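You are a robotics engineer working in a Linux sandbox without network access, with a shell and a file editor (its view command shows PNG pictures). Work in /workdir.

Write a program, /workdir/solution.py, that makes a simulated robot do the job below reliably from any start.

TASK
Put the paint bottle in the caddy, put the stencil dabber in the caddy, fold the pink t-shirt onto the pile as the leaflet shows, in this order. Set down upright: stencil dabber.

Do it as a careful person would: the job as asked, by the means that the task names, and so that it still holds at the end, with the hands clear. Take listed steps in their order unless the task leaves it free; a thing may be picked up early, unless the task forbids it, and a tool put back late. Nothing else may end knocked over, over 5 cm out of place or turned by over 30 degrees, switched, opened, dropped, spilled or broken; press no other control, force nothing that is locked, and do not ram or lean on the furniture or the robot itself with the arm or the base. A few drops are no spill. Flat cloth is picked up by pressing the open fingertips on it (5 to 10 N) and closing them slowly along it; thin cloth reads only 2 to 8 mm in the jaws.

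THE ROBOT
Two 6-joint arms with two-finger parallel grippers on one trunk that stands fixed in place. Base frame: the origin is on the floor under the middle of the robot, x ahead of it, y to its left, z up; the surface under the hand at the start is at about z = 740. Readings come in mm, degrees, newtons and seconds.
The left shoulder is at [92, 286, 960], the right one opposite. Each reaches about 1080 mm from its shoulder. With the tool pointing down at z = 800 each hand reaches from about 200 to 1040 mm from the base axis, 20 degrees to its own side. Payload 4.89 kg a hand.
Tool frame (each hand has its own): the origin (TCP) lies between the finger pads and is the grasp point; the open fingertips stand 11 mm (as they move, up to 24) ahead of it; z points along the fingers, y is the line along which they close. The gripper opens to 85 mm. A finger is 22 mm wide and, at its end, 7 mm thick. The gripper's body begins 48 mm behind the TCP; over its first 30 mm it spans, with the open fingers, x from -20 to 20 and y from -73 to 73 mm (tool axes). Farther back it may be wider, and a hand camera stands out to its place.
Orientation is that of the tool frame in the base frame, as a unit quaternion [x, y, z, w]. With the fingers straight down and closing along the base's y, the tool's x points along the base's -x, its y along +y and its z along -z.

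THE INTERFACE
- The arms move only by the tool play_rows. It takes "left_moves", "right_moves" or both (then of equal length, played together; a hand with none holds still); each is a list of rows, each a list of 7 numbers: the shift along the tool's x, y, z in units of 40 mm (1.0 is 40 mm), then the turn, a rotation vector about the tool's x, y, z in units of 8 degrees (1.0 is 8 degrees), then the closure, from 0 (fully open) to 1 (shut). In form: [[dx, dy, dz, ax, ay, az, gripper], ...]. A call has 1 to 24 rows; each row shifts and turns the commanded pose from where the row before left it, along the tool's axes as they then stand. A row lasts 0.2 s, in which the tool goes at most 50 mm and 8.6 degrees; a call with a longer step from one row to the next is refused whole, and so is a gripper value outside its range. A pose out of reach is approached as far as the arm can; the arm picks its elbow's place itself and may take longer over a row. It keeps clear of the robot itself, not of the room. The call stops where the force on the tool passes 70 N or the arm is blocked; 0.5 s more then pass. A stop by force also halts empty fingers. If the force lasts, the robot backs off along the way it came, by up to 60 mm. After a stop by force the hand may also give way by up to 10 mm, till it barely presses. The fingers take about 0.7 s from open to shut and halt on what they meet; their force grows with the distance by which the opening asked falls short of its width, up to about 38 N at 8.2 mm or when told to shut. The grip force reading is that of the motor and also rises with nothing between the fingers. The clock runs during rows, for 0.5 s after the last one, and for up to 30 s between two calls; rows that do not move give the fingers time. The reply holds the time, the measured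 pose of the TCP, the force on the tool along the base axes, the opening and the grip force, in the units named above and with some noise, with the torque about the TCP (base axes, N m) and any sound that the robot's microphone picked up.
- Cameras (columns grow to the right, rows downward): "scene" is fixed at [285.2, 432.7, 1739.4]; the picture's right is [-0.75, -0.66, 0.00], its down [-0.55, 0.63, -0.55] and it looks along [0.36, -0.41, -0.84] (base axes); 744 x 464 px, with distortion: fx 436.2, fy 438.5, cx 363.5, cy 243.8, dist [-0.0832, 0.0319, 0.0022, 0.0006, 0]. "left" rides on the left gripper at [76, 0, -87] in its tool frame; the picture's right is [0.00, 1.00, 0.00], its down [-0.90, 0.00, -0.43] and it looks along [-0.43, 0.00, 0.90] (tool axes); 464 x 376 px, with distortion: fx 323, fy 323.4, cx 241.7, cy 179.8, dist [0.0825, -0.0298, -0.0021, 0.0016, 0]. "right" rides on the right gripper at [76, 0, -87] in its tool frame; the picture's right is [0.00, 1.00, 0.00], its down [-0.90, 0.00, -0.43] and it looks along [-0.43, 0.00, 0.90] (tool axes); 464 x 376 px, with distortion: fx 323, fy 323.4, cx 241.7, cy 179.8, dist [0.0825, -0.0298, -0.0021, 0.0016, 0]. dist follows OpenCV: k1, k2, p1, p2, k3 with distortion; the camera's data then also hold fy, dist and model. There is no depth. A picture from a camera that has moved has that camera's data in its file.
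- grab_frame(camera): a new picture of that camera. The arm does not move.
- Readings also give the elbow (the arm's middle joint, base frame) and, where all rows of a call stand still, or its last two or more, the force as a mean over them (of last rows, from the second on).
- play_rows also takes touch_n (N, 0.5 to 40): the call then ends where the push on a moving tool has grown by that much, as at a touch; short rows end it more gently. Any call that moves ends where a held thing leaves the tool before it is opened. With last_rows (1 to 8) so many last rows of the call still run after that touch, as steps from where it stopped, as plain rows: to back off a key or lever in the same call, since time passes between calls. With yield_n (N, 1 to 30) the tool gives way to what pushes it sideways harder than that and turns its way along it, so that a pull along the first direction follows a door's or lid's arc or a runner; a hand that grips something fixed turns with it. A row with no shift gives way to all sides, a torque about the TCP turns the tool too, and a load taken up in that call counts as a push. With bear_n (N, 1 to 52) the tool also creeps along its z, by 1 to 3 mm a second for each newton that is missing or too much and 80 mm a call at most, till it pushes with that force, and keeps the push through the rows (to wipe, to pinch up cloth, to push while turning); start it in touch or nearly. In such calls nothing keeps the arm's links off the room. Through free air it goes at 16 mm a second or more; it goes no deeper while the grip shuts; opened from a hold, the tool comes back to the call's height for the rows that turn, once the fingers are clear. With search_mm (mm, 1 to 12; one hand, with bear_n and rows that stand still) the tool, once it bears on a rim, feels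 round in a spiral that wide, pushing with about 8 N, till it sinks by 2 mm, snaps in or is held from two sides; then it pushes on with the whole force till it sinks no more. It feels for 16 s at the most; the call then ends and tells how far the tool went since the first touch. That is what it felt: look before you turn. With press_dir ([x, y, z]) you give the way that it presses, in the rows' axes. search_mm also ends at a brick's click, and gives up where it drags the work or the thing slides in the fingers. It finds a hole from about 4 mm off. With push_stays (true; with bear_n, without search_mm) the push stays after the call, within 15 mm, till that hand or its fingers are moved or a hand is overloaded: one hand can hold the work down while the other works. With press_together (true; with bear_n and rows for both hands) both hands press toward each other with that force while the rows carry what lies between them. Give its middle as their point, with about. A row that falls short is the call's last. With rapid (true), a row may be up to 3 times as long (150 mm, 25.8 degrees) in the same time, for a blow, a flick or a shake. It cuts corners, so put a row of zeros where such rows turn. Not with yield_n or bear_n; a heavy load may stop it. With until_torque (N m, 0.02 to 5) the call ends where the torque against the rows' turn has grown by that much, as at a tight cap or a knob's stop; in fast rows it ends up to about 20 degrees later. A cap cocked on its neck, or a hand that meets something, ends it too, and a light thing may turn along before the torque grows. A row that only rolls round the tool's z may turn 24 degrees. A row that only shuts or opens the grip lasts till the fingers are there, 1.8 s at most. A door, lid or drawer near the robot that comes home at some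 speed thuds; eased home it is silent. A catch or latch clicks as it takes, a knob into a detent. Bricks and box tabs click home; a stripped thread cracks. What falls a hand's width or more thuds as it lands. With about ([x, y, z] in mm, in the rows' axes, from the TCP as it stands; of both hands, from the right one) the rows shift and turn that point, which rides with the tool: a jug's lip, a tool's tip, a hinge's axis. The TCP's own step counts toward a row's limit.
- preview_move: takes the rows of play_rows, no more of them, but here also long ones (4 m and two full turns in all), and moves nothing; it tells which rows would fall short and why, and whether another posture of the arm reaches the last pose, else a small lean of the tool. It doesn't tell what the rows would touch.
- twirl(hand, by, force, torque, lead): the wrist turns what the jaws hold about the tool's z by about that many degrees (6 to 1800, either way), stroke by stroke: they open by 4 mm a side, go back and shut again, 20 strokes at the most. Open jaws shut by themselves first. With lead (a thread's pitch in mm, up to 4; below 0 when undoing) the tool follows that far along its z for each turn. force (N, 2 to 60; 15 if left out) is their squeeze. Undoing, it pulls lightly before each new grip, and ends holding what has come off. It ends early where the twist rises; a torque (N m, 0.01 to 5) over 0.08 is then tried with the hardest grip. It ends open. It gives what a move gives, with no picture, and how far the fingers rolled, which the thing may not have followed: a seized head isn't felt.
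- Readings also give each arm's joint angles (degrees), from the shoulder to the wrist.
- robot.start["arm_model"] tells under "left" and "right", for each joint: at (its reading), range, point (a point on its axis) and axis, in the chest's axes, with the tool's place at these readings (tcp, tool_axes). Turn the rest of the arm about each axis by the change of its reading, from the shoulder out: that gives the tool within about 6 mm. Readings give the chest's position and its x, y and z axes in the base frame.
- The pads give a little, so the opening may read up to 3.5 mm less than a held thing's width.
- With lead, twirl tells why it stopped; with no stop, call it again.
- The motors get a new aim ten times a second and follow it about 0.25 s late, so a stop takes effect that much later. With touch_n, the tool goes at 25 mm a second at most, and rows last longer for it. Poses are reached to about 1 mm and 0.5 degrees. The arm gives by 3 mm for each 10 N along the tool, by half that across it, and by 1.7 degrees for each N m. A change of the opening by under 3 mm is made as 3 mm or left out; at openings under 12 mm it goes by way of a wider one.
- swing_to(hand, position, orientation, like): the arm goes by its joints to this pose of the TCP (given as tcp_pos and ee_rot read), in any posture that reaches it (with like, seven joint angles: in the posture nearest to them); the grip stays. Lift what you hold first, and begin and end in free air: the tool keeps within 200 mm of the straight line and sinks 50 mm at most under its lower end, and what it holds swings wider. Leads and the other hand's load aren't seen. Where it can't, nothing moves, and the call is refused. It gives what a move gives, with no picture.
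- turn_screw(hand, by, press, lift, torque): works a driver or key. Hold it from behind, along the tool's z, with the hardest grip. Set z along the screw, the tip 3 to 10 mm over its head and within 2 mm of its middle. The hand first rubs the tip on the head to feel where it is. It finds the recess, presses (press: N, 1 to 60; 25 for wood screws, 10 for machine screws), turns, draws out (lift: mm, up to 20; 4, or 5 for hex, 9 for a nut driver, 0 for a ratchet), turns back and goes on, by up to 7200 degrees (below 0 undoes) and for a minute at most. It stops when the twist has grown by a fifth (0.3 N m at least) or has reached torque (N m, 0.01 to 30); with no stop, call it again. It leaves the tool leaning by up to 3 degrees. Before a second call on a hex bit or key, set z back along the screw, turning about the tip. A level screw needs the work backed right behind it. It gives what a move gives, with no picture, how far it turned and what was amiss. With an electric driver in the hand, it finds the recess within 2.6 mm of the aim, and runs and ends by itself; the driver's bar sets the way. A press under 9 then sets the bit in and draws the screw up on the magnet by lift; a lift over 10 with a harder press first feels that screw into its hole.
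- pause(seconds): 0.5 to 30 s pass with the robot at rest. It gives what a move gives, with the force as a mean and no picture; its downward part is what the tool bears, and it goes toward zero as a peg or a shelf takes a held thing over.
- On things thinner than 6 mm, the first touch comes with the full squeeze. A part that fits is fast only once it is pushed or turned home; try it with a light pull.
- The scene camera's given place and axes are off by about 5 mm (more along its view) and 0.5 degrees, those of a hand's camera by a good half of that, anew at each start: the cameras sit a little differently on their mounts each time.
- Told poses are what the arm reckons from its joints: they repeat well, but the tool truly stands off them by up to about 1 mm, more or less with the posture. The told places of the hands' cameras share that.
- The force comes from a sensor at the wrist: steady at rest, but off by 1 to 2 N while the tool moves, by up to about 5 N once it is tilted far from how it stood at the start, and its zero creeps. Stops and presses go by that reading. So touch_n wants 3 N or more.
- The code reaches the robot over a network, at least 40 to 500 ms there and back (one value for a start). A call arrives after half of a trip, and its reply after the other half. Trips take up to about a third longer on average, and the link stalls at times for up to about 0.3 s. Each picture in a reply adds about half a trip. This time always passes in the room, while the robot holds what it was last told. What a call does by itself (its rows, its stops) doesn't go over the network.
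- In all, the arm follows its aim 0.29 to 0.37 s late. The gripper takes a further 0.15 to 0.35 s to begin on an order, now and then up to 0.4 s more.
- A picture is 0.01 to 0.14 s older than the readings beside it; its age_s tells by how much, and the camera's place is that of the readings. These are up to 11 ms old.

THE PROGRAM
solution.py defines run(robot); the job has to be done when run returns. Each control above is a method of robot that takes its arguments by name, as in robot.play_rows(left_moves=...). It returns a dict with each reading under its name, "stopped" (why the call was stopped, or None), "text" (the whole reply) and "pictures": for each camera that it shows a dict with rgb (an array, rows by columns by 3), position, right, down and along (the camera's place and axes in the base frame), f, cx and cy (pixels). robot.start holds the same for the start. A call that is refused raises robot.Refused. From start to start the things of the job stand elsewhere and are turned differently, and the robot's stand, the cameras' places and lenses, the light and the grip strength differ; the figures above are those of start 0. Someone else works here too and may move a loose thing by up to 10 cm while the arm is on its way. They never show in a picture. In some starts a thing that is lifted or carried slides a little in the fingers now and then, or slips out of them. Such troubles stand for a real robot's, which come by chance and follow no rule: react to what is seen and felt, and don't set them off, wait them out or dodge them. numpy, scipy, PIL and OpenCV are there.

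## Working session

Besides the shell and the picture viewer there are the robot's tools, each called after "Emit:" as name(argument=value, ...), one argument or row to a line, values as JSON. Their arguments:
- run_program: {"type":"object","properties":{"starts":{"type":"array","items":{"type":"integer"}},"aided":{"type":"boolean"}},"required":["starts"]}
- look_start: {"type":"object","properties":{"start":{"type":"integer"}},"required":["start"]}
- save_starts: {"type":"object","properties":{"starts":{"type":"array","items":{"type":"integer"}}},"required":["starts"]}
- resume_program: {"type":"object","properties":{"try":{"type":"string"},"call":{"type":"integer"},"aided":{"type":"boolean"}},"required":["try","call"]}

Start 0 reads:
clock: 0.0
left_tcp_pos: [587.7, 407.4, 1052.5]
left_ee_rot: [0.0, 1.0, 0.0, 0.0]
left_contact_force: [0.0, 0.0, 0.0]
left_moment: [0.0, 0.0, 0.0]
left_finger_gap: 85.1
left_finger_force: 0.1
left_joint angles: [-13.4, 3.9, 0.0, 99.3, 103.2, 90.0, -13.4]
left_elbow: [90.0, 420.1, 1384.0]
right_tcp_pos: [571.0, -181.6, 999.8]
right_ee_rot: [0.0, 1.0, 0.001, 0.0]
right_contact_force: [0.0, 0.0, 0.0]
right_moment: [0.0, 0.0, 0.0]
right_finger_gap: 85.1
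right_finger_force: 0.1
right_joint angles: [11.2, 10.8, 0.0, 99.4, 110.2, 89.9, 11.3]
right_elbow: [137.0, -397.9, 1377.1]
chest position: [0.0, 0.1, 959.9]
chest axes: [[1.0, -0.0002, 0.0], [0.0002, 1.0, 0.0], [0.0, 0.0, 1.0]]
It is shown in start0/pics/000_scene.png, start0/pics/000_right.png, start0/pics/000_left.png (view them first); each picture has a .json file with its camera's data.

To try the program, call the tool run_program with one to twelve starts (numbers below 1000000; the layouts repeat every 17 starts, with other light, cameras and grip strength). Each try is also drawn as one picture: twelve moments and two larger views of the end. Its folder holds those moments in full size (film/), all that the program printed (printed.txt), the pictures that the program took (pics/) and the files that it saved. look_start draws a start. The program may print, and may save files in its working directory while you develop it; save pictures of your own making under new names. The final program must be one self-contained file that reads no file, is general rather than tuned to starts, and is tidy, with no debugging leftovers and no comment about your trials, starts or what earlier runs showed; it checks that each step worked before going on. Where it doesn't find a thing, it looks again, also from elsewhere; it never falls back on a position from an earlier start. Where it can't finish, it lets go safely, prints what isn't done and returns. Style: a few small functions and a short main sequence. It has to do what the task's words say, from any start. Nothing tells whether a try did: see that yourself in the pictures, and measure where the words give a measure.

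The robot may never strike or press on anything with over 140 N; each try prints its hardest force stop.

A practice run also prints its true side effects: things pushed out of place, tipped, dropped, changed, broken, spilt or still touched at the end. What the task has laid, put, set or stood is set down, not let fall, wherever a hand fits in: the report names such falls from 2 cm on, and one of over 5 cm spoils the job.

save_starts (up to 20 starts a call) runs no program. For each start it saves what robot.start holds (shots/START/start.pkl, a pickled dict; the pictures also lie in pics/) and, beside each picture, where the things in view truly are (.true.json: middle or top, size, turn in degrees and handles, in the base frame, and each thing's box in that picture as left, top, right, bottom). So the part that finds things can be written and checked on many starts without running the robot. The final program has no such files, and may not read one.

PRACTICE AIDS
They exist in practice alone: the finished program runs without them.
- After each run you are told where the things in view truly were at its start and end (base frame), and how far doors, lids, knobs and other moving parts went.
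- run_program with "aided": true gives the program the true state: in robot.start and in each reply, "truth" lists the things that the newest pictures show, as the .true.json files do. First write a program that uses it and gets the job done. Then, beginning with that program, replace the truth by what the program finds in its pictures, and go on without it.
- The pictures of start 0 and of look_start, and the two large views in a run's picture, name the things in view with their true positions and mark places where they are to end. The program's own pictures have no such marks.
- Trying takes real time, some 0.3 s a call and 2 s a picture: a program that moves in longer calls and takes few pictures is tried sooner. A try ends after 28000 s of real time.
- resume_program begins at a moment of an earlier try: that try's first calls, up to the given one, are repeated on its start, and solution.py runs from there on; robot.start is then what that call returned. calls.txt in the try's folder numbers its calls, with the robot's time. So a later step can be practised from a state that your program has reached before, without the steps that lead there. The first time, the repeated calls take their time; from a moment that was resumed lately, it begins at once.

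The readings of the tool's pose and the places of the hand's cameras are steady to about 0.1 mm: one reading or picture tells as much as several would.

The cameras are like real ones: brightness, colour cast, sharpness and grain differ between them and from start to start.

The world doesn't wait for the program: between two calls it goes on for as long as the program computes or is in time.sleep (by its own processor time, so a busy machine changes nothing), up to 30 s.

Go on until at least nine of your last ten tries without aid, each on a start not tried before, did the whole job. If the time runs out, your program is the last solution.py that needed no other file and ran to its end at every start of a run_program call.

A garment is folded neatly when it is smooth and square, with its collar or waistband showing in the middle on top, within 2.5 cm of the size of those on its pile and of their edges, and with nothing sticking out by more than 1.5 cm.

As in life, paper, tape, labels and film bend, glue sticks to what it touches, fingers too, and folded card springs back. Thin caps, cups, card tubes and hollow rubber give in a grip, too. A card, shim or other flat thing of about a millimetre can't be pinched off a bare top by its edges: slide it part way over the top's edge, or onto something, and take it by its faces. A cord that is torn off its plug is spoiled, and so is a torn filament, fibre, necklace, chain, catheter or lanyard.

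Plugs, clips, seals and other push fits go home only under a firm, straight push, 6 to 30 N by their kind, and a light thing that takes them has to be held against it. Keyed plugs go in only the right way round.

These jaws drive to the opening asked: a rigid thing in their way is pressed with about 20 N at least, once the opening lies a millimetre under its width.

View /workdir/start0/pics/000_scene.png

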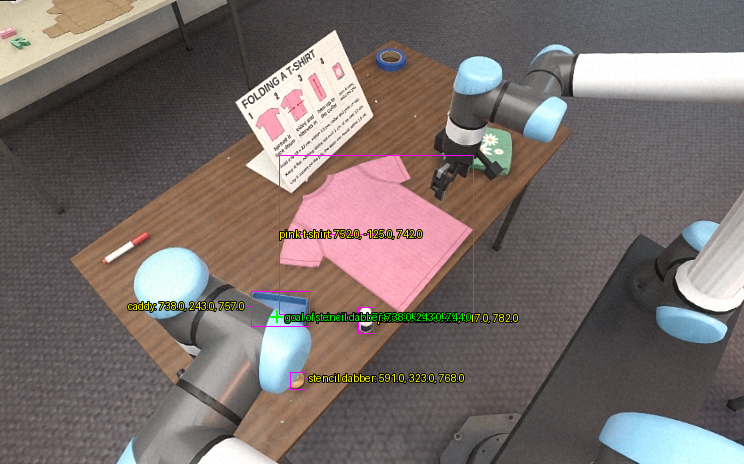

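View /workdir/start0/pics/000_right.png

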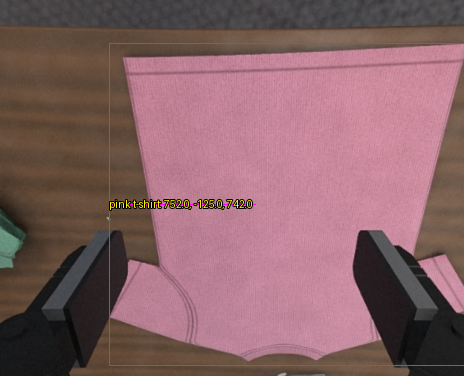

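View /workdir/start0/pics/000_left.png

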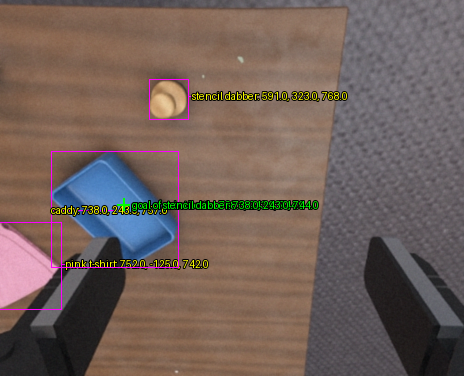

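```bash
cd /workdir; ls -laR . | head -50; for f in start0/pics/*.json; do echo $f; cat $f; echo; done; nproc; free -g; python3 -V; pip list 2>/dev/null
```

```text
.:
total 16
drwxr-xr-x  4 agent agent 4096 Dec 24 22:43 .
drwxr-xr-x 22 root  root  4096 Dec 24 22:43 ..
drwxr-xr-x  2 agent agent 4096 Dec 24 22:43 pics
drwxr-xr-x  3 agent agent 4096 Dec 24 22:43 start0

./pics:
total 8
drwxr-xr-x 2 agent agent 4096 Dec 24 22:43 .
drwxr-xr-x 4 agent agent 4096 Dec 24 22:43 ..

./start0:
total 12
drwxr-xr-x 3 agent agent 4096 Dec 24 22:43 .
drwxr-xr-x 4 agent agent 4096 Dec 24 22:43 ..
drwxr-xr-x 2 agent agent 4096 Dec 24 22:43 pics

./start0/pics:
total 1044
drwxr-xr-x 2 agent agent   4096 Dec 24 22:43 .
drwxr-xr-x 3 agent agent   4096 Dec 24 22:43 ..
-rw-r--r-- 1 agent agent    272 Jan  1  1970 000_left.json
-rw-r--r-- 1 agent agent 243281 Jan  1  1970 000_left.png
-rw-r--r-- 1 agent agent    272 Jan  1  1970 000_right.json
-rw-r--r-- 1 agent agent 232088 Jan  1  1970 000_right.png
-rw-r--r-- 1 agent agent    275 Jan  1  1970 000_scene.json
-rw-r--r-- 1 agent agent 565826 Jan  1  1970 000_scene.png
start0/pics/000_left.json
{"position": [512.7, 408.2, 1138.7], "right": [0.0004, 1.0, 0.0009], "down": [0.9025, -0.0007, 0.4306], "along": [0.4306, 0.0007, -0.9025], "f": 323.0, "cx": 241.7, "cy": 179.8, "fy": 323.4, "dist": [0.0825, -0.0298, -0.0021, 0.0016, 0], "model": "radial", "age_s": 0.028}
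start0/pics/000_right.json
{"position": [495.0, -181.9, 1086.5], "right": [0.001, 1.0, 0.0012], "down": [0.9028, -0.0014, 0.4301], "along": [0.4301, 0.0006, -0.9028], "f": 323.0, "cx": 241.7, "cy": 179.8, "fy": 323.4, "dist": [0.0825, -0.0298, -0.0021, 0.0016, 0], "model": "radial", "age_s": 0.019}
start0/pics/000_scene.json
{"position": [285.2, 432.7, 1739.4], "right": [-0.7489, -0.6627, 0.0], "down": [-0.5535, 0.6256, -0.5498], "along": [0.3643, -0.4118, -0.8353], "f": 436.2, "cx": 363.5, "cy": 243.8, "fy": 438.5, "dist": [-0.0832, 0.0319, 0.0022, 0.0006, 0], "model": "radial", "age_s": 0.025}
2
               total        used        free      shared  buff/cache   available
Mem:               3           0           3           0           0           3
Swap:              0           0           0
Python 3.13.15
```

Emit:
save_starts(
  starts=[0,1,2,3,4,5,6,7,8,9,10,11,12,13,14,15,16],
)

```text
shots/0: start.pkl, pics/000_scene.true.json, pics/000_right.true.json, pics/000_left.true.json
shots/1: start.pkl, pics/000_scene.true.json, pics/000_right.true.json, pics/000_left.true.json
shots/2: start.pkl, pics/000_scene.true.json, pics/000_right.true.json, pics/000_left.true.json
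shots/3: start.pkl, pics/000_scene.true.json, pics/000_right.true.json, pics/000_left.true.json
shots/4: start.pkl, pics/000_scene.true.json, pics/000_right.true.json, pics/000_left.true.json
shots/5: start.pkl, pics/000_scene.true.json, pics/000_right.true.json, pics/000_left.true.json
shots/6: start.pkl, pics/000_scene.true.json, pics/000_right.true.json, pics/000_left.true.json
shots/7: start.pkl, pics/000_scene.true.json, pics/000_right.true.json, pics/000_left.true.json
shots/8: start.pkl, pics/000_scene.true.json, pics/000_right.true.json, pics/000_left.true.json
shots/9: start.pkl, pics/000_scene.true.json, pics/000_right.true.json, pics/000_left.true.json
shots/10: start.pkl, pics/000_scene.true.json, pics/000_right.true.json, pics/000_left.true.json
shots/11: start.pkl, pics/000_scene.true.json, pics/000_right.true.json, pics/000_left.true.json
shots/12: start.pkl, pics/000_scene.true.json, pics/000_right.true.json, pics/000_left.true.json
shots/13: start.pkl, pics/000_scene.true.json, pics/000_right.true.json, pics/000_left.true.json
shots/14: start.pkl, pics/000_scene.true.json, pics/000_right.true.json, pics/000_left.true.json
shots/15: start.pkl, pics/000_scene.true.json, pics/000_right.true.json, pics/000_left.true.json
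shots/16: start.pkl, pics/000_scene.true.json, pics/000_right.true.json, pics/000_left.true.json
```

```bash
cd /workdir; python3 -c "
import cv2,numpy,scipy,PIL
print(cv2.__version__,numpy.__version__,scipy.__version__,PIL.__version__)
im=cv2.imread('start0/pics/000_scene.png')
c=im[20:200,225:400]
cv2.imwrite('/tmp/leaf.png',cv2.resize(c,None,fx=6,fy=6,interpolation=cv2.INTER_CUBIC))
"
```

```text
4.12.0 2.3.5 1.16.1 12.3.0
```

View /tmp/leaf.png

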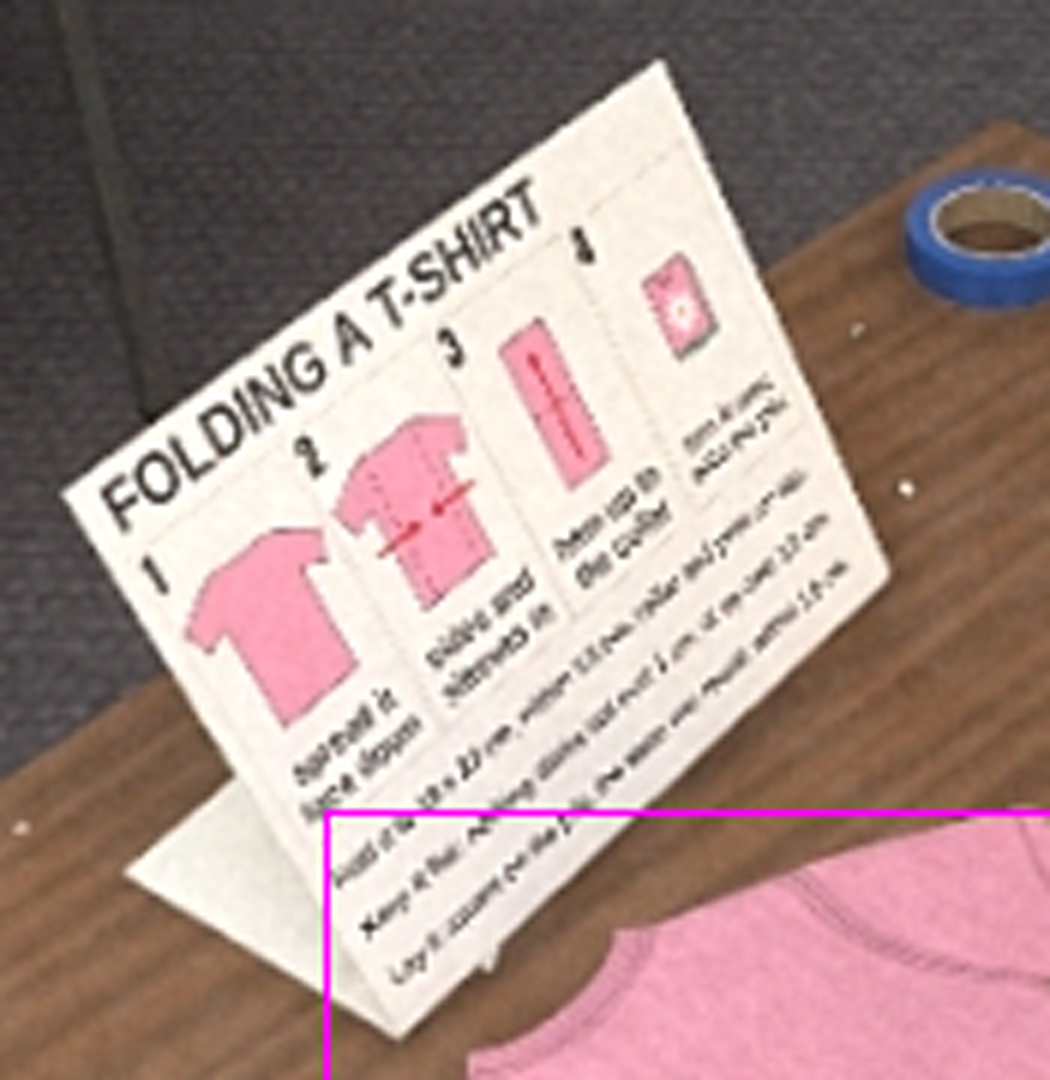

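```bash
cd /workdir; ls shots/0 shots/0/pics; cat shots/0/pics/000_scene.true.json; echo; python3 -c "
import pickle,pprint
d=pickle.load(open('shots/0/start.pkl','rb'))
for k,v in d.items():
    if k!='pictures': print(k, ':', v)
print({k:(v if k!='rgb' else v.shape) for k,v in d['pictures']['scene'].items()})
"
python3 -c "
import cv2,numpy as np
ims=[cv2.imread(f'shots/{i}/pics/000_scene.png') for i in range(17)]
for k in range(3):
    s=ims[k*6:k*6+6]
    while len(s)<6: s.append(np.zeros_like(ims[0]))
    cv2.imwrite(f'/tmp/m{k}.png',np.vstack([np.hstack(s[j*2:j*2+2]) for j in range(3)]))
"
```

```text
shots/0:
pics
start.pkl

shots/0/pics:
000_left.json
000_left.png
000_left.true.json
000_right.json
000_right.png
000_right.true.json
000_scene.json
000_scene.png
000_scene.true.json
{"time_s": 0.0, "things": [{"name": "paint bottle", "centre": [562.0, 117.0, 782.0], "size": [35.0, 35.0, 84.0], "yaw": -47.0, "tilt": 0, "foot_top_z": [740.0, 824.0], "box": [358, 307, 373, 333]}, {"name": "caddy", "top": [738.0, 243.0, 744.0], "size": [80.0, 130.0], "yaw": -56.0}, {"name": "stencil dabber", "centre": [591.0, 323.0, 768.0], "size": [40.0, 40.0, 56.0], "yaw": 76.0, "tilt": 0, "foot_top_z": [740.0, 796.0], "box": [290, 372, 305, 389]}, {"name": "pink t-shirt", "centre": [752.0, -125.0, 742.0], "corners": [[874.0, -374.0, 743.0], [859.0, 130.0, 743.0], [516.0, 35.0, 742.0], [526.0, -298.0, 742.0]], "top_z": 750.0, "own_corners": [[526.0, -298.0, 742.0], [516.0, 35.0, 742.0], [859.0, 130.0, 743.0], [874.0, -374.0, 743.0]], "lies_open": 1.0, "neck": [955.0, -119.0, 742.0], "box": [279, 155, 473, 314]}, {"name": "caddy", "centre": [738.0, 243.0, 757.0], "size": [90.0, 140.0, 35.0], "yaw": -56.0, "tilt": 0, "foot_top_z": [740.0, 775.0], "box": [251, 291, 309, 326]}]}
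stopped : None
text : clock: 0.0
left_tcp_pos: [587.7, 407.4, 1052.5]
left_ee_rot: [0.0, 1.0, 0.0, 0.0]
left_contact_force: [0.0, 0.0, 0.0]
left_moment: [0.0, 0.0, 0.0]
left_finger_gap: 85.1
left_finger_force: 0.1
left_joint angles: [-13.4, 3.9, 0.0, 99.3, 103.2, 90.0, -13.4]
left_elbow: [90.0, 420.1, 1384.0]
right_tcp_pos: [571.0, -181.6, 999.8]
right_ee_rot: [0.0, 1.0, 0.001, 0.0]
right_contact_force: [0.0, 0.0, 0.0]
right_moment: [0.0, 0.0, 0.0]
right_finger_gap: 85.1
right_finger_force: 0.1
right_joint angles: [11.2, 10.8, 0.0, 99.4, 110.2, 89.9, 11.3]
right_elbow: [137.0, -397.9, 1377.1]
chest position: [0.0, 0.1, 959.9]
chest axes: [[1.0, -0.0002, 0.0], [0.0002, 1.0, 0.0], [0.0, 0.0, 1.0]]
clock : 0.0
left_tcp_pos : [587.7, 407.4, 1052.5]
left_ee_rot : [0.0, 1.0, 0.0, 0.0]
left_contact_force : [0.0, 0.0, 0.0]
left_moment : [0.0, 0.0, 0.0]
left_finger_gap : 85.1
left_finger_force : 0.1
left_joint angles : [-13.4, 3.9, 0.0, 99.3, 103.2, 90.0, -13.4]
left_elbow : [90.0, 420.1, 1384.0]
right_tcp_pos : [571.0, -181.6, 999.8]
right_ee_rot : [0.0, 1.0, 0.001, 0.0]
right_contact_force : [0.0, 0.0, 0.0]
right_moment : [0.0, 0.0, 0.0]
right_finger_gap : 85.1
right_finger_force : 0.1
right_joint angles : [11.2, 10.8, 0.0, 99.4, 110.2, 89.9, 11.3]
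right_elbow : [137.0, -397.9, 1377.1]
chest position : [0.0, 0.1, 959.9]
chest axes : [[1.0, -0.0002, 0.0], [0.0002, 1.0, 0.0], [0.0, 0.0, 1.0]]
arm_model : {'left': {'at': [-13.37, 3.89, 0.0, 99.31, 103.21, 90.01, -13.36], 'range': [[-170.0, 170.0], [-95.0, 112.0], [0.0, 0.0], [2.0, 164.0], [-66.0, 273.0], [-170.0, 170.0], [-175.0, 175.0]], 'point': [[60.0, 420.0, 0.0], [91.9, 285.7, 0.0], [91.9, 285.7, 0.0], [89.7, 419.9, 424.0], [461.0, 508.1, 334.5], [490.3, 384.6, 334.5], [587.6, 407.7, 234.5]], 'axis': [[0.0, 0.0, -1.0], [-0.2313, 0.9729, 0.0], [0.0, 0.0, 0.0], [-0.2313, 0.9729, 0.0], [0.2313, -0.9729, 0.0], [0.9729, 0.2313, 0.0002], [-0.0001, -0.0002, 1.0]], 'slides': [False, False, False, False, False, False, False], 'tcp': [587.7, 407.7, 92.5], 'tool_axes': [[-1.0, -0.0002, -0.0001], [-0.0002, 1.0, 0.0002], [0.0001, 0.0002, -1.0]]}, 'right': {'at': [11.24, 10.83, 0.0, 99.37, 110.16, 89.94, 11.27], 'range': [[-170.0, 170.0], [-95.0, 112.0], [0.0, 0.0], [2.0, 164.0], [-66.0, 273.0], [-170.0, 170.0], [-175.0, 175.0]], 'point': [[60.0, -420.0, 0.0], [33.1, -284.7, 0.0], [33.1, -284.7, 0.0], [136.9, -397.6, 417.4], [497.8, -325.8, 282.1], [473.0, -201.3, 282.1], [571.0, -181.7, 182.0]], 'axis': [[0.0, 0.0, 1.0], [-0.195, 0.9808, 0.0], [0.0, 0.0, 0.0], [-0.195, 0.9808, 0.0], [0.195, -0.9808, 0.0], [-0.9808, -0.195, 0.0006], [-0.0008, 0.001, -1.0]], 'slides': [False, False, False, False, False, False, False], 'tcp': [570.9, -181.5, 40.0], 'tool_axes': [[-1.0, 0.0004, 0.0008], [0.0004, 1.0, 0.001], [-0.0008, 0.001, -1.0]]}}
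{'position': array([ 285.2,  432.7, 1739.4]), 'right': array([-0.7489, -0.6627,  0.    ]), 'down': array([-0.5535,  0.6256, -0.5498]), 'along': array([ 0.3643, -0.4118, -0.8353]), 'f': 436.2, 'cx': 363.5, 'cy': 243.8, 'fy': 438.5, 'dist': array([-0.0832,  0.0319,  0.0022,  0.0006,  0.    ]), 'model': 'radial', 'age_s': 0.025, 'rgb': (464, 744, 3)}
```

View /tmp/m0.png

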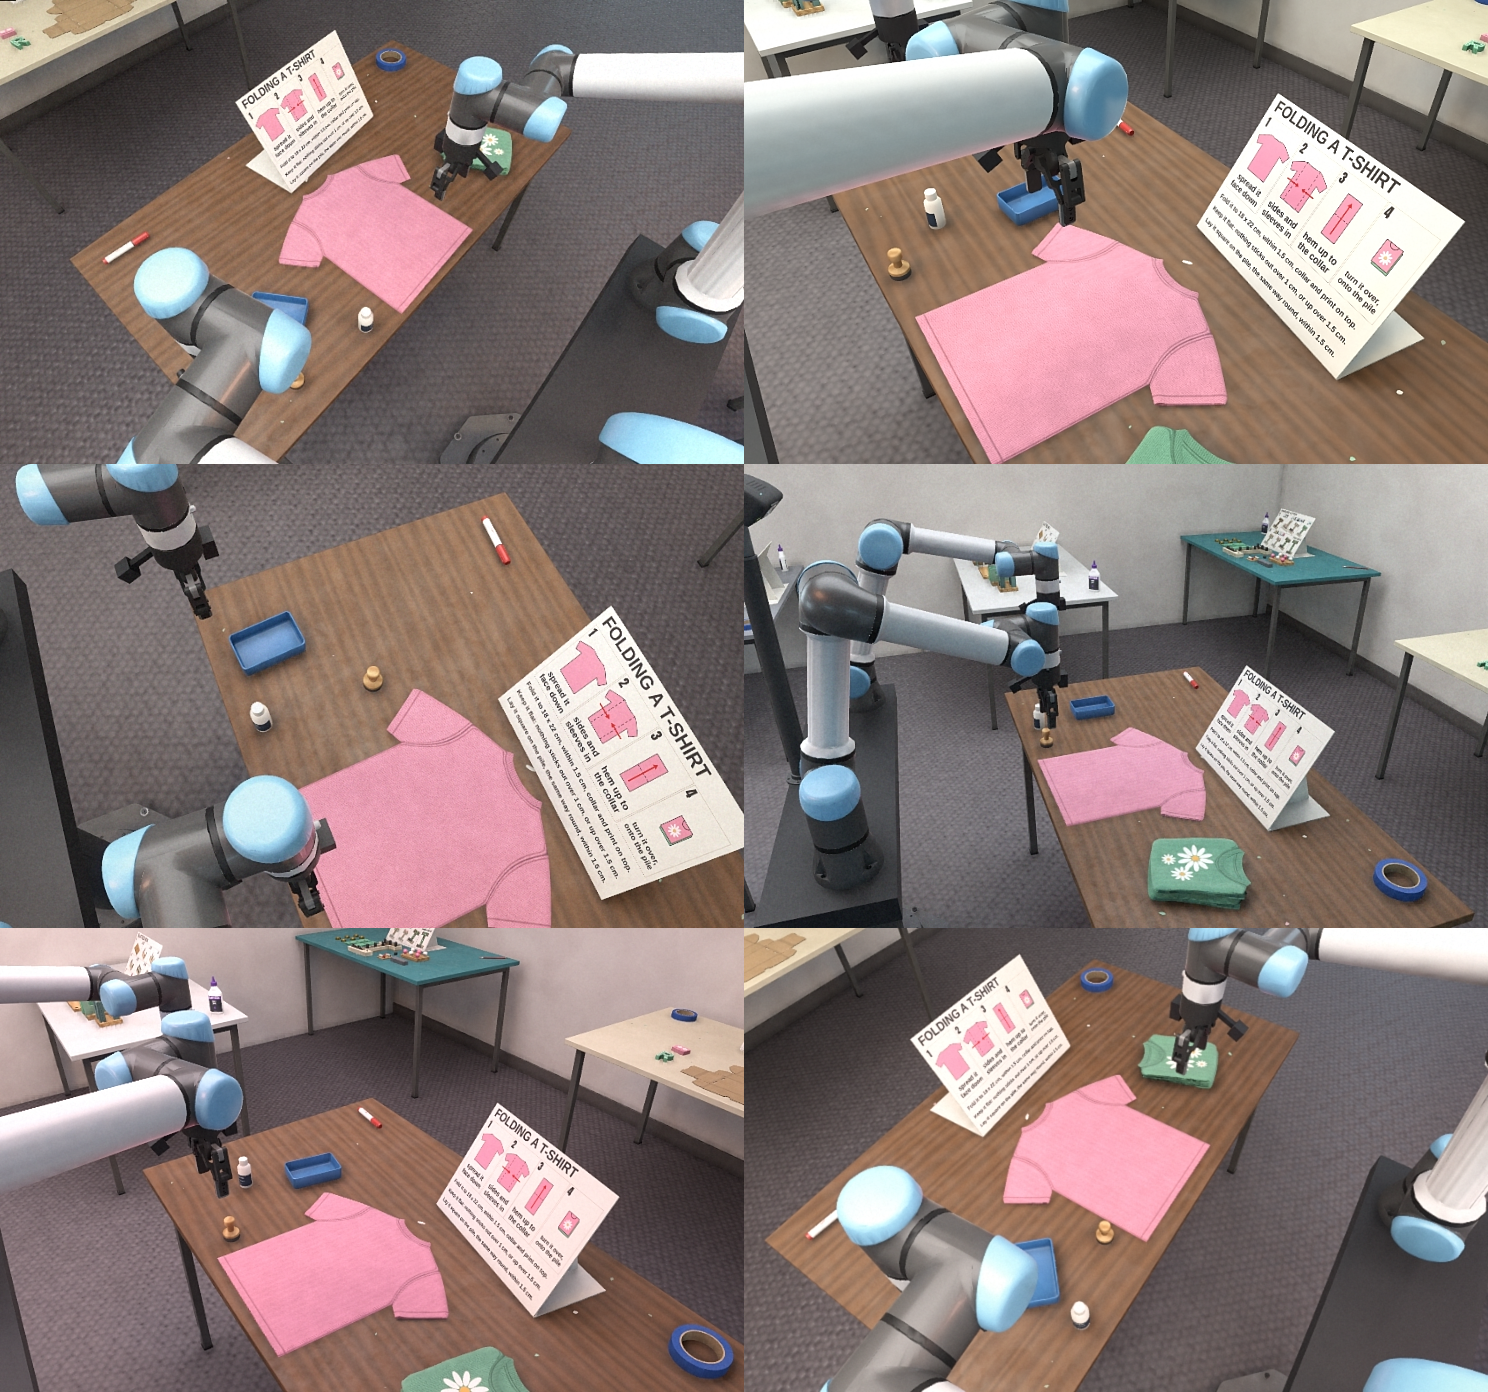

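View /tmp/m1.png

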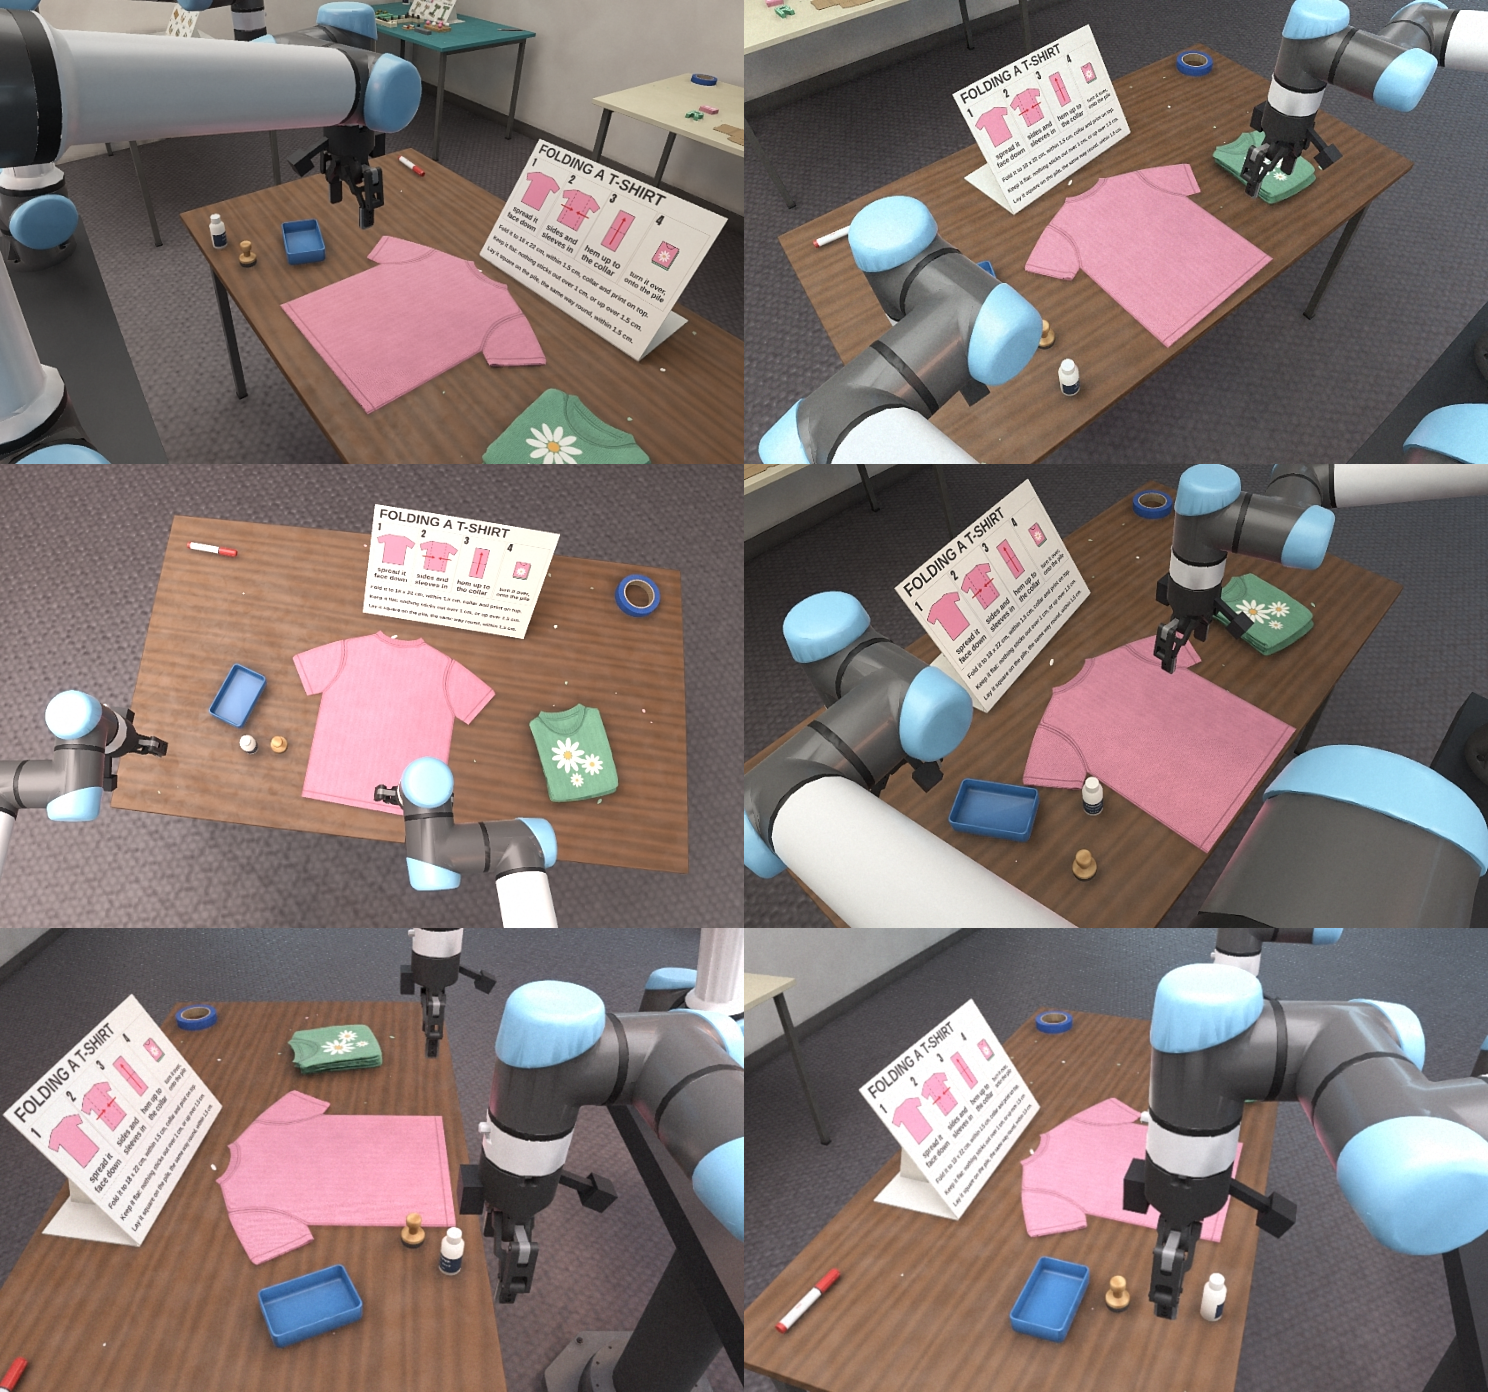

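View /tmp/m2.png

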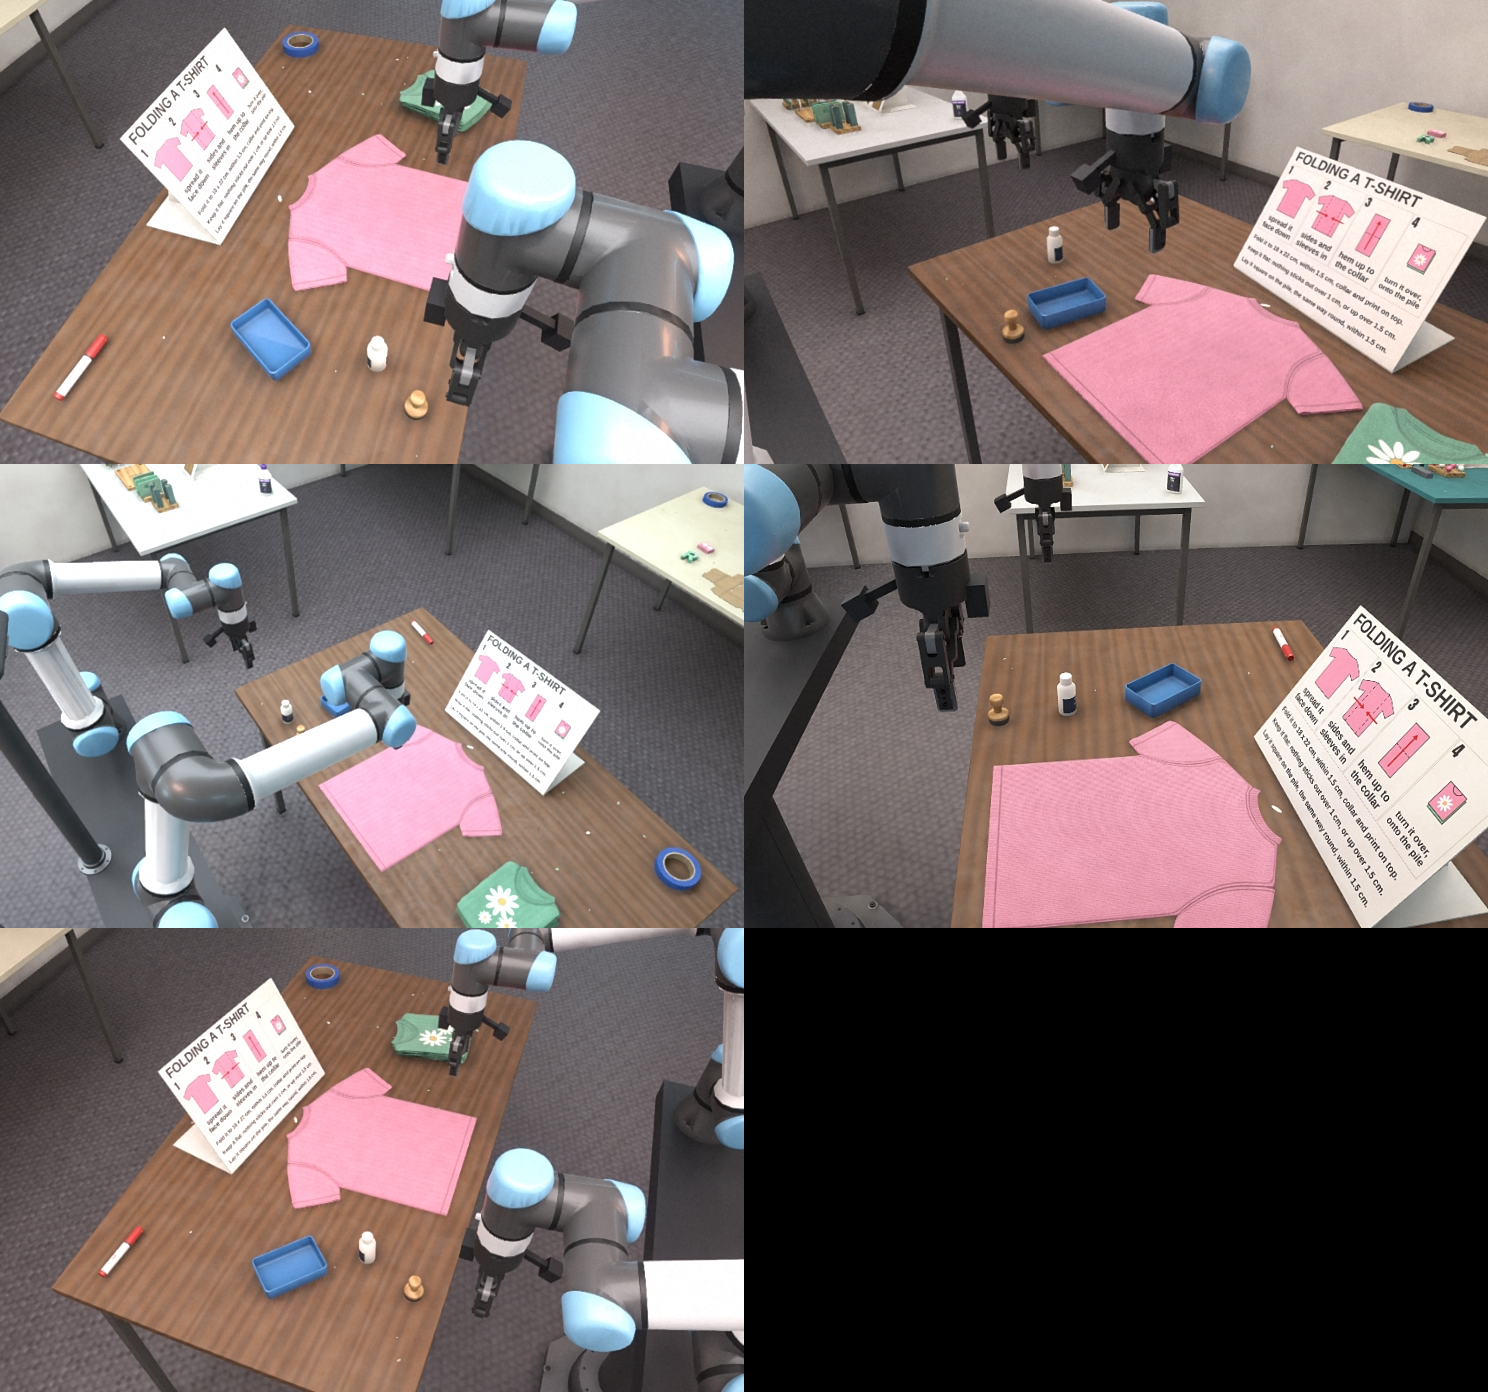

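```bash
cd /workdir; python3 -c "
import cv2,numpy as np
a=cv2.imread('shots/1/pics/000_scene.png')
src=np.float32([[533,94],[721,220],[595,378],[453,228]])
M=cv2.getPerspectiveTransform(src,np.float32([[0,0],[1000,0],[1000,760],[0,760]]))
A=cv2.warpPerspective(a,M,(1000,760),flags=cv2.INTER_CUBIC)
a=cv2.imread('shots/6/pics/000_scene.png')
src=np.float32([[536,139],[727,211],[639,360],[477,257]])
M=cv2.getPerspectiveTransform(src,np.float32([[0,0],[1000,0],[1000,760],[0,760]]))
B=cv2.warpPerspective(a,M,(1000,760),flags=cv2.INTER_CUBIC)
cv2.imwrite('/tmp/leaf.png',np.vstack([A,B]))
"
python3 -c "
import json,pickle
for i in range(17):
    d=pickle.load(open(f'shots/{i}/start.pkl','rb'))
    T={}
    for c in ['scene','left','right']:
        for t in json.load(open(f'shots/{i}/pics/000_{c}.true.json'))['things']:
            T.setdefault(t['name']+('_top' if 'top' in t else ''),t)
    print(i,'L',d['left_tcp_pos'],'R',d['right_tcp_pos'],'chest',d['chest position'], 'cam',d['pictures']['scene']['position'])
    for k,t in T.items():
        if k=='caddy_top': continue
        print('    ',k,t.get('centre'),t.get('size',''),t.get('yaw',''),t.get('corners',''),t.get('neck',''))
"
```

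```text
0 L [587.7, 407.4, 1052.5] R [571.0, -181.6, 999.8] chest [0.0, 0.1, 959.9] cam [ 285.2  432.7 1739.4]
     paint bottle [562.0, 117.0, 782.0] [35.0, 35.0, 84.0] -47.0  
     stencil dabber [591.0, 323.0, 768.0] [40.0, 40.0, 56.0] 76.0  
     pink t-shirt [752.0, -125.0, 742.0]   [[874.0, -374.0, 743.0], [859.0, 130.0, 743.0], [516.0, 35.0, 742.0], [526.0, -298.0, 742.0]] [955.0, -119.0, 742.0]
     caddy [738.0, 243.0, 757.0] [90.0, 140.0, 35.0] -56.0  
1 L [592.6, 409.4, 999.5] R [618.0, -94.9, 1022.2] chest [0.2, 0.2, 960.0] cam [ 317.7 -695.2 1513.5]
     paint bottle [559.0, 314.0, 782.0] [35.0, 35.0, 84.0] -149.0  
     stencil dabber [444.0, 212.0, 768.0] [40.0, 40.0, 56.0] 11.0  
     pink t-shirt [654.0, -85.0, 742.0]   [[776.0, 164.0, 743.0], [427.0, 88.0, 742.0], [418.0, -245.0, 742.0], [762.0, -341.0, 743.0]] [857.0, -91.0, 742.0]
     caddy [760.0, 255.0, 757.0] [90.0, 140.0, 35.0] -87.0  
     folded green t-shirt [578.0, -447.0, 771.0] [189.0, 229.0, 21.0] -70.0  
2 L [537.2, 159.9, 1022.3] R [541.4, -309.5, 1017.2] chest [0.1, -0.2, 960.0] cam [ 575.8 -443.7 1812.4]
     paint bottle [561.0, 17.0, 782.0] [35.0, 35.0, 84.0] -84.0  
     stencil dabber [796.0, 16.0, 768.0] [40.0, 40.0, 56.0] -172.0  
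     pink t-shirt [775.0, -293.0, 742.0]   [[901.0, -540.0, 743.0], [879.0, -36.0, 743.0], [537.0, -137.0, 742.0], [551.0, -469.0, 742.0]] [978.0, -284.0, 742.0]
     caddy [627.0, 177.0, 757.0] [90.0, 140.0, 35.0] 94.0  
3 L [692.1, 268.9, 1023.7] R [576.2, -199.9, 979.1] chest [-0.1, -0.1, 959.8] cam [  297.4 -1565.4  1726.6]
     paint bottle [621.0, 167.0, 782.0] [35.0, 35.0, 84.0] -135.0  
     stencil dabber [619.0, 52.0, 768.0] [40.0, 40.0, 56.0] 122.0  
     pink t-shirt [806.0, -191.0, 742.0]   [[926.0, -441.0, 743.0], [916.0, 64.0, 743.0], [571.0, -29.0, 742.0], [578.0, -362.0, 742.0]] [1009.0, -187.0, 742.0]
     caddy [819.0, 219.0, 757.0] [90.0, 140.0, 35.0] -90.0  
4 L [679.1, 398.5, 1042.6] R [554.6, -80.1, 1072.3] chest [0.0, 0.0, 959.8] cam [ 297.5 -961.5 1667.2]
     paint bottle [767.0, 329.0, 782.0] [35.0, 35.0, 84.0] -85.0  
     stencil dabber [645.0, 145.0, 768.0] [40.0, 40.0, 56.0] 91.0  
     pink t-shirt [810.0, -83.0, 742.0]   [[934.0, 165.0, 743.0], [585.0, 91.0, 742.0], [573.0, -242.0, 742.0], [916.0, -340.0, 743.0]] [1013.0, -90.0, 742.0]
     caddy [941.0, 263.0, 757.0] [90.0, 140.0, 35.0] -100.0  
5 L [648.0, 329.5, 1062.2] R [611.1, -327.0, 1057.5] chest [-0.2, 0.1, 960.1] cam [ 338.8  415.7 1730.8]
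     paint bottle [565.0, 165.0, 782.0] [35.0, 35.0, 84.0] -171.0  
     stencil dabber [630.0, -24.0, 768.0] [40.0, 40.0, 56.0] -109.0  
     pink t-shirt [776.0, -230.0, 742.0]   [[891.0, -483.0, 743.0], [891.0, 22.0, 743.0], [545.0, -64.0, 742.0], [544.0, -397.0, 742.0]] [979.0, -230.0, 742.0]
     caddy [704.0, 136.0, 757.0] [90.0, 140.0, 35.0] 44.0  
     folded green t-shirt [760.0, -617.0, 771.0] [189.0, 229.0, 21.0] -69.0  
6 L [626.8, 415.6, 1066.9] R [533.2, -173.0, 1052.9] chest [-0.1, 0.1, 960.0] cam [ 167.1 -784.7 1467.8]
     paint bottle [443.0, 307.0, 782.0] [35.0, 35.0, 84.0] 64.0  
     stencil dabber [474.0, 200.0, 768.0] [40.0, 40.0, 56.0] 9.0  
     pink t-shirt [704.0, -145.0, 742.0]   [[822.0, -396.0, 743.0], [816.0, 109.0, 743.0], [471.0, 19.0, 742.0], [475.0, -314.0, 742.0]] [907.0, -143.0, 742.0]
     caddy [613.0, 185.0, 757.0] [90.0, 140.0, 35.0] -20.0  
7 L [552.2, 388.6, 1012.8] R [526.1, -193.8, 1047.5] chest [-0.1, 0.0, 959.9] cam [ 183.5  440.6 1640.9]
     paint bottle [570.0, 210.0, 782.0] [35.0, 35.0, 84.0] -40.0  
     stencil dabber [679.0, 189.0, 768.0] [40.0, 40.0, 56.0] -140.0  
     pink t-shirt [754.0, -140.0, 742.0]   [[879.0, -387.0, 743.0], [856.0, 116.0, 744.0], [516.0, 17.0, 742.0], [530.0, -316.0, 742.0]] [957.0, -131.0, 742.0]
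     caddy [840.0, 239.0, 757.0] [90.0, 140.0, 35.0] -105.0  
8 L [656.8, 368.3, 1026.5] R [619.2, -181.0, 1014.7] chest [0.1, 0.2, 960.2] cam [ 484.9  -88.5 2172.1]
     paint bottle [735.0, 200.0, 782.0] [35.0, 35.0, 84.0] -16.0  
     stencil dabber [746.0, 131.0, 768.0] [40.0, 40.0, 56.0] 115.0  
     pink t-shirt [850.0, -121.0, 742.0]   [[982.0, 123.0, 743.0], [630.0, 61.0, 742.0], [608.0, -271.0, 742.0], [947.0, -380.0, 743.0]] [1052.0, -134.0, 742.0]
     caddy [854.0, 248.0, 757.0] [90.0, 140.0, 35.0] -109.0  
9 L [727.2, 329.9, 998.2] R [584.5, -111.5, 990.4] chest [-0.2, 0.0, 960.0] cam [ 279.3  464.  1644.1]
     paint bottle [610.0, 96.0, 782.0] [35.0, 35.0, 84.0] -133.0  
     stencil dabber [546.0, 195.0, 768.0] [40.0, 40.0, 56.0] -60.0  
     pink t-shirt [637.0, -120.0, 742.0]   [[755.0, -371.0, 743.0], [748.0, 134.0, 742.0], [403.0, 43.0, 742.0], [408.0, -290.0, 742.0]] [840.0, -117.0, 742.0]
     caddy [734.0, 216.0, 757.0] [90.0, 140.0, 35.0] -60.0  
10 L [550.1, 336.5, 1005.2] R [597.3, -135.4, 1016.7] chest [0.0, 0.1, 960.0] cam [ 682.3  756.5 1493.5]
     paint bottle [563.0, 127.0, 782.0] [35.0, 35.0, 84.0] 119.0  
     stencil dabber [622.0, 68.0, 768.0] [40.0, 40.0, 56.0] -89.0  
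     pink t-shirt [776.0, -130.0, 742.0]   [[891.0, -383.0, 743.0], [891.0, 122.0, 743.0], [545.0, 36.0, 742.0], [544.0, -297.0, 742.0]] [979.0, -130.0, 742.0]
     caddy [783.0, 219.0, 757.0] [90.0, 140.0, 35.0] -65.0  
11 L [590.4, 449.7, 1078.5] R [621.6, -147.2, 1025.4] chest [0.1, -0.0, 960.1] cam [ 544.6  861.3 1516.1]
     paint bottle [556.0, 208.0, 782.0] [35.0, 35.0, 84.0] -26.0  
     stencil dabber [709.0, 233.0, 768.0] [40.0, 40.0, 56.0] 176.0  
     pink t-shirt [798.0, -126.0, 742.0]   [[911.0, -380.0, 743.0], [915.0, 125.0, 743.0], [568.0, 42.0, 742.0], [565.0, -291.0, 742.0]] [1001.0, -128.0, 742.0]
     caddy [812.0, 269.0, 757.0] [90.0, 140.0, 35.0] 0.0  
12 L [591.7, 240.5, 1072.5] R [690.7, -221.8, 994.5] chest [-0.0, -0.0, 960.0] cam [ 620.6  535.4 1627.4]
     paint bottle [727.0, 120.0, 782.0] [35.0, 35.0, 84.0] 29.0  
     stencil dabber [638.0, 185.0, 768.0] [40.0, 40.0, 56.0] 38.0  
     pink t-shirt [807.0, -239.0, 742.0]   [[938.0, 6.0, 743.0], [587.0, -57.0, 742.0], [565.0, -390.0, 742.0], [905.0, -498.0, 743.0]] [1009.0, -252.0, 742.0]
13 L [646.5, 266.7, 1009.4] R [585.5, -170.8, 1030.0] chest [-0.1, -0.0, 960.0] cam [ 129.7 -675.6 1372.5]
     paint bottle [736.0, 265.0, 782.0] [35.0, 35.0, 84.0] 92.0  
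     stencil dabber [507.0, 74.0, 768.0] [40.0, 40.0, 56.0] 70.0  
     pink t-shirt [740.0, -184.0, 742.0]   [[867.0, 62.0, 743.0], [517.0, -7.0, 742.0], [501.0, -339.0, 742.0], [842.0, -442.0, 743.0]] [943.0, -194.0, 742.0]
     caddy [638.0, 82.0, 757.0] [90.0, 140.0, 35.0] -101.0  
14 L [502.9, 247.8, 1025.2] R [663.3, -257.4, 1079.0] chest [0.1, 0.1, 959.9] cam [  117.  -1024.8  2211.8]
     paint bottle [590.0, 193.0, 782.0] [35.0, 35.0, 84.0] 23.0  
     stencil dabber [590.0, 97.0, 768.0] [40.0, 40.0, 56.0] -157.0  
     pink t-shirt [775.0, -248.0, 742.0]   [[891.0, -500.0, 743.0], [889.0, 5.0, 743.0], [543.0, -83.0, 742.0], [544.0, -416.0, 742.0]] [978.0, -247.0, 742.0]
     caddy [786.0, 160.0, 757.0] [90.0, 140.0, 35.0] -80.0  
15 L [662.5, 297.4, 995.8] R [544.9, -282.7, 1068.2] chest [0.0, -0.2, 960.0] cam [ 660.7 -871.2 1435. ]
     paint bottle [683.0, 88.0, 782.0] [35.0, 35.0, 84.0] 102.0  
     stencil dabber [548.0, 73.0, 768.0] [40.0, 40.0, 56.0] 51.0  
     pink t-shirt [776.0, -230.0, 742.0]   [[891.0, -483.0, 743.0], [891.0, 22.0, 743.0], [545.0, -64.0, 742.0], [544.0, -397.0, 742.0]] [979.0, -230.0, 742.0]
     caddy [881.0, 116.0, 757.0] [90.0, 140.0, 35.0] -57.0  
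16 L [481.5, 347.7, 1005.3] R [669.8, -206.4, 987.6] chest [-0.1, 0.1, 960.0] cam [ 501.2  857.7 1869.7]
     paint bottle [738.0, 209.0, 782.0] [35.0, 35.0, 84.0] 51.0  
     stencil dabber [617.0, 258.0, 768.0] [40.0, 40.0, 56.0] -5.0  
     pink t-shirt [840.0, -117.0, 742.0]   [[961.0, -367.0, 743.0], [949.0, 138.0, 743.0], [605.0, 44.0, 742.0], [613.0, -289.0, 742.0]] [1043.0, -112.0, 742.0]
     folded green t-shirt [817.0, -545.0, 771.0] [189.0, 229.0, 21.0] -80.0  
```

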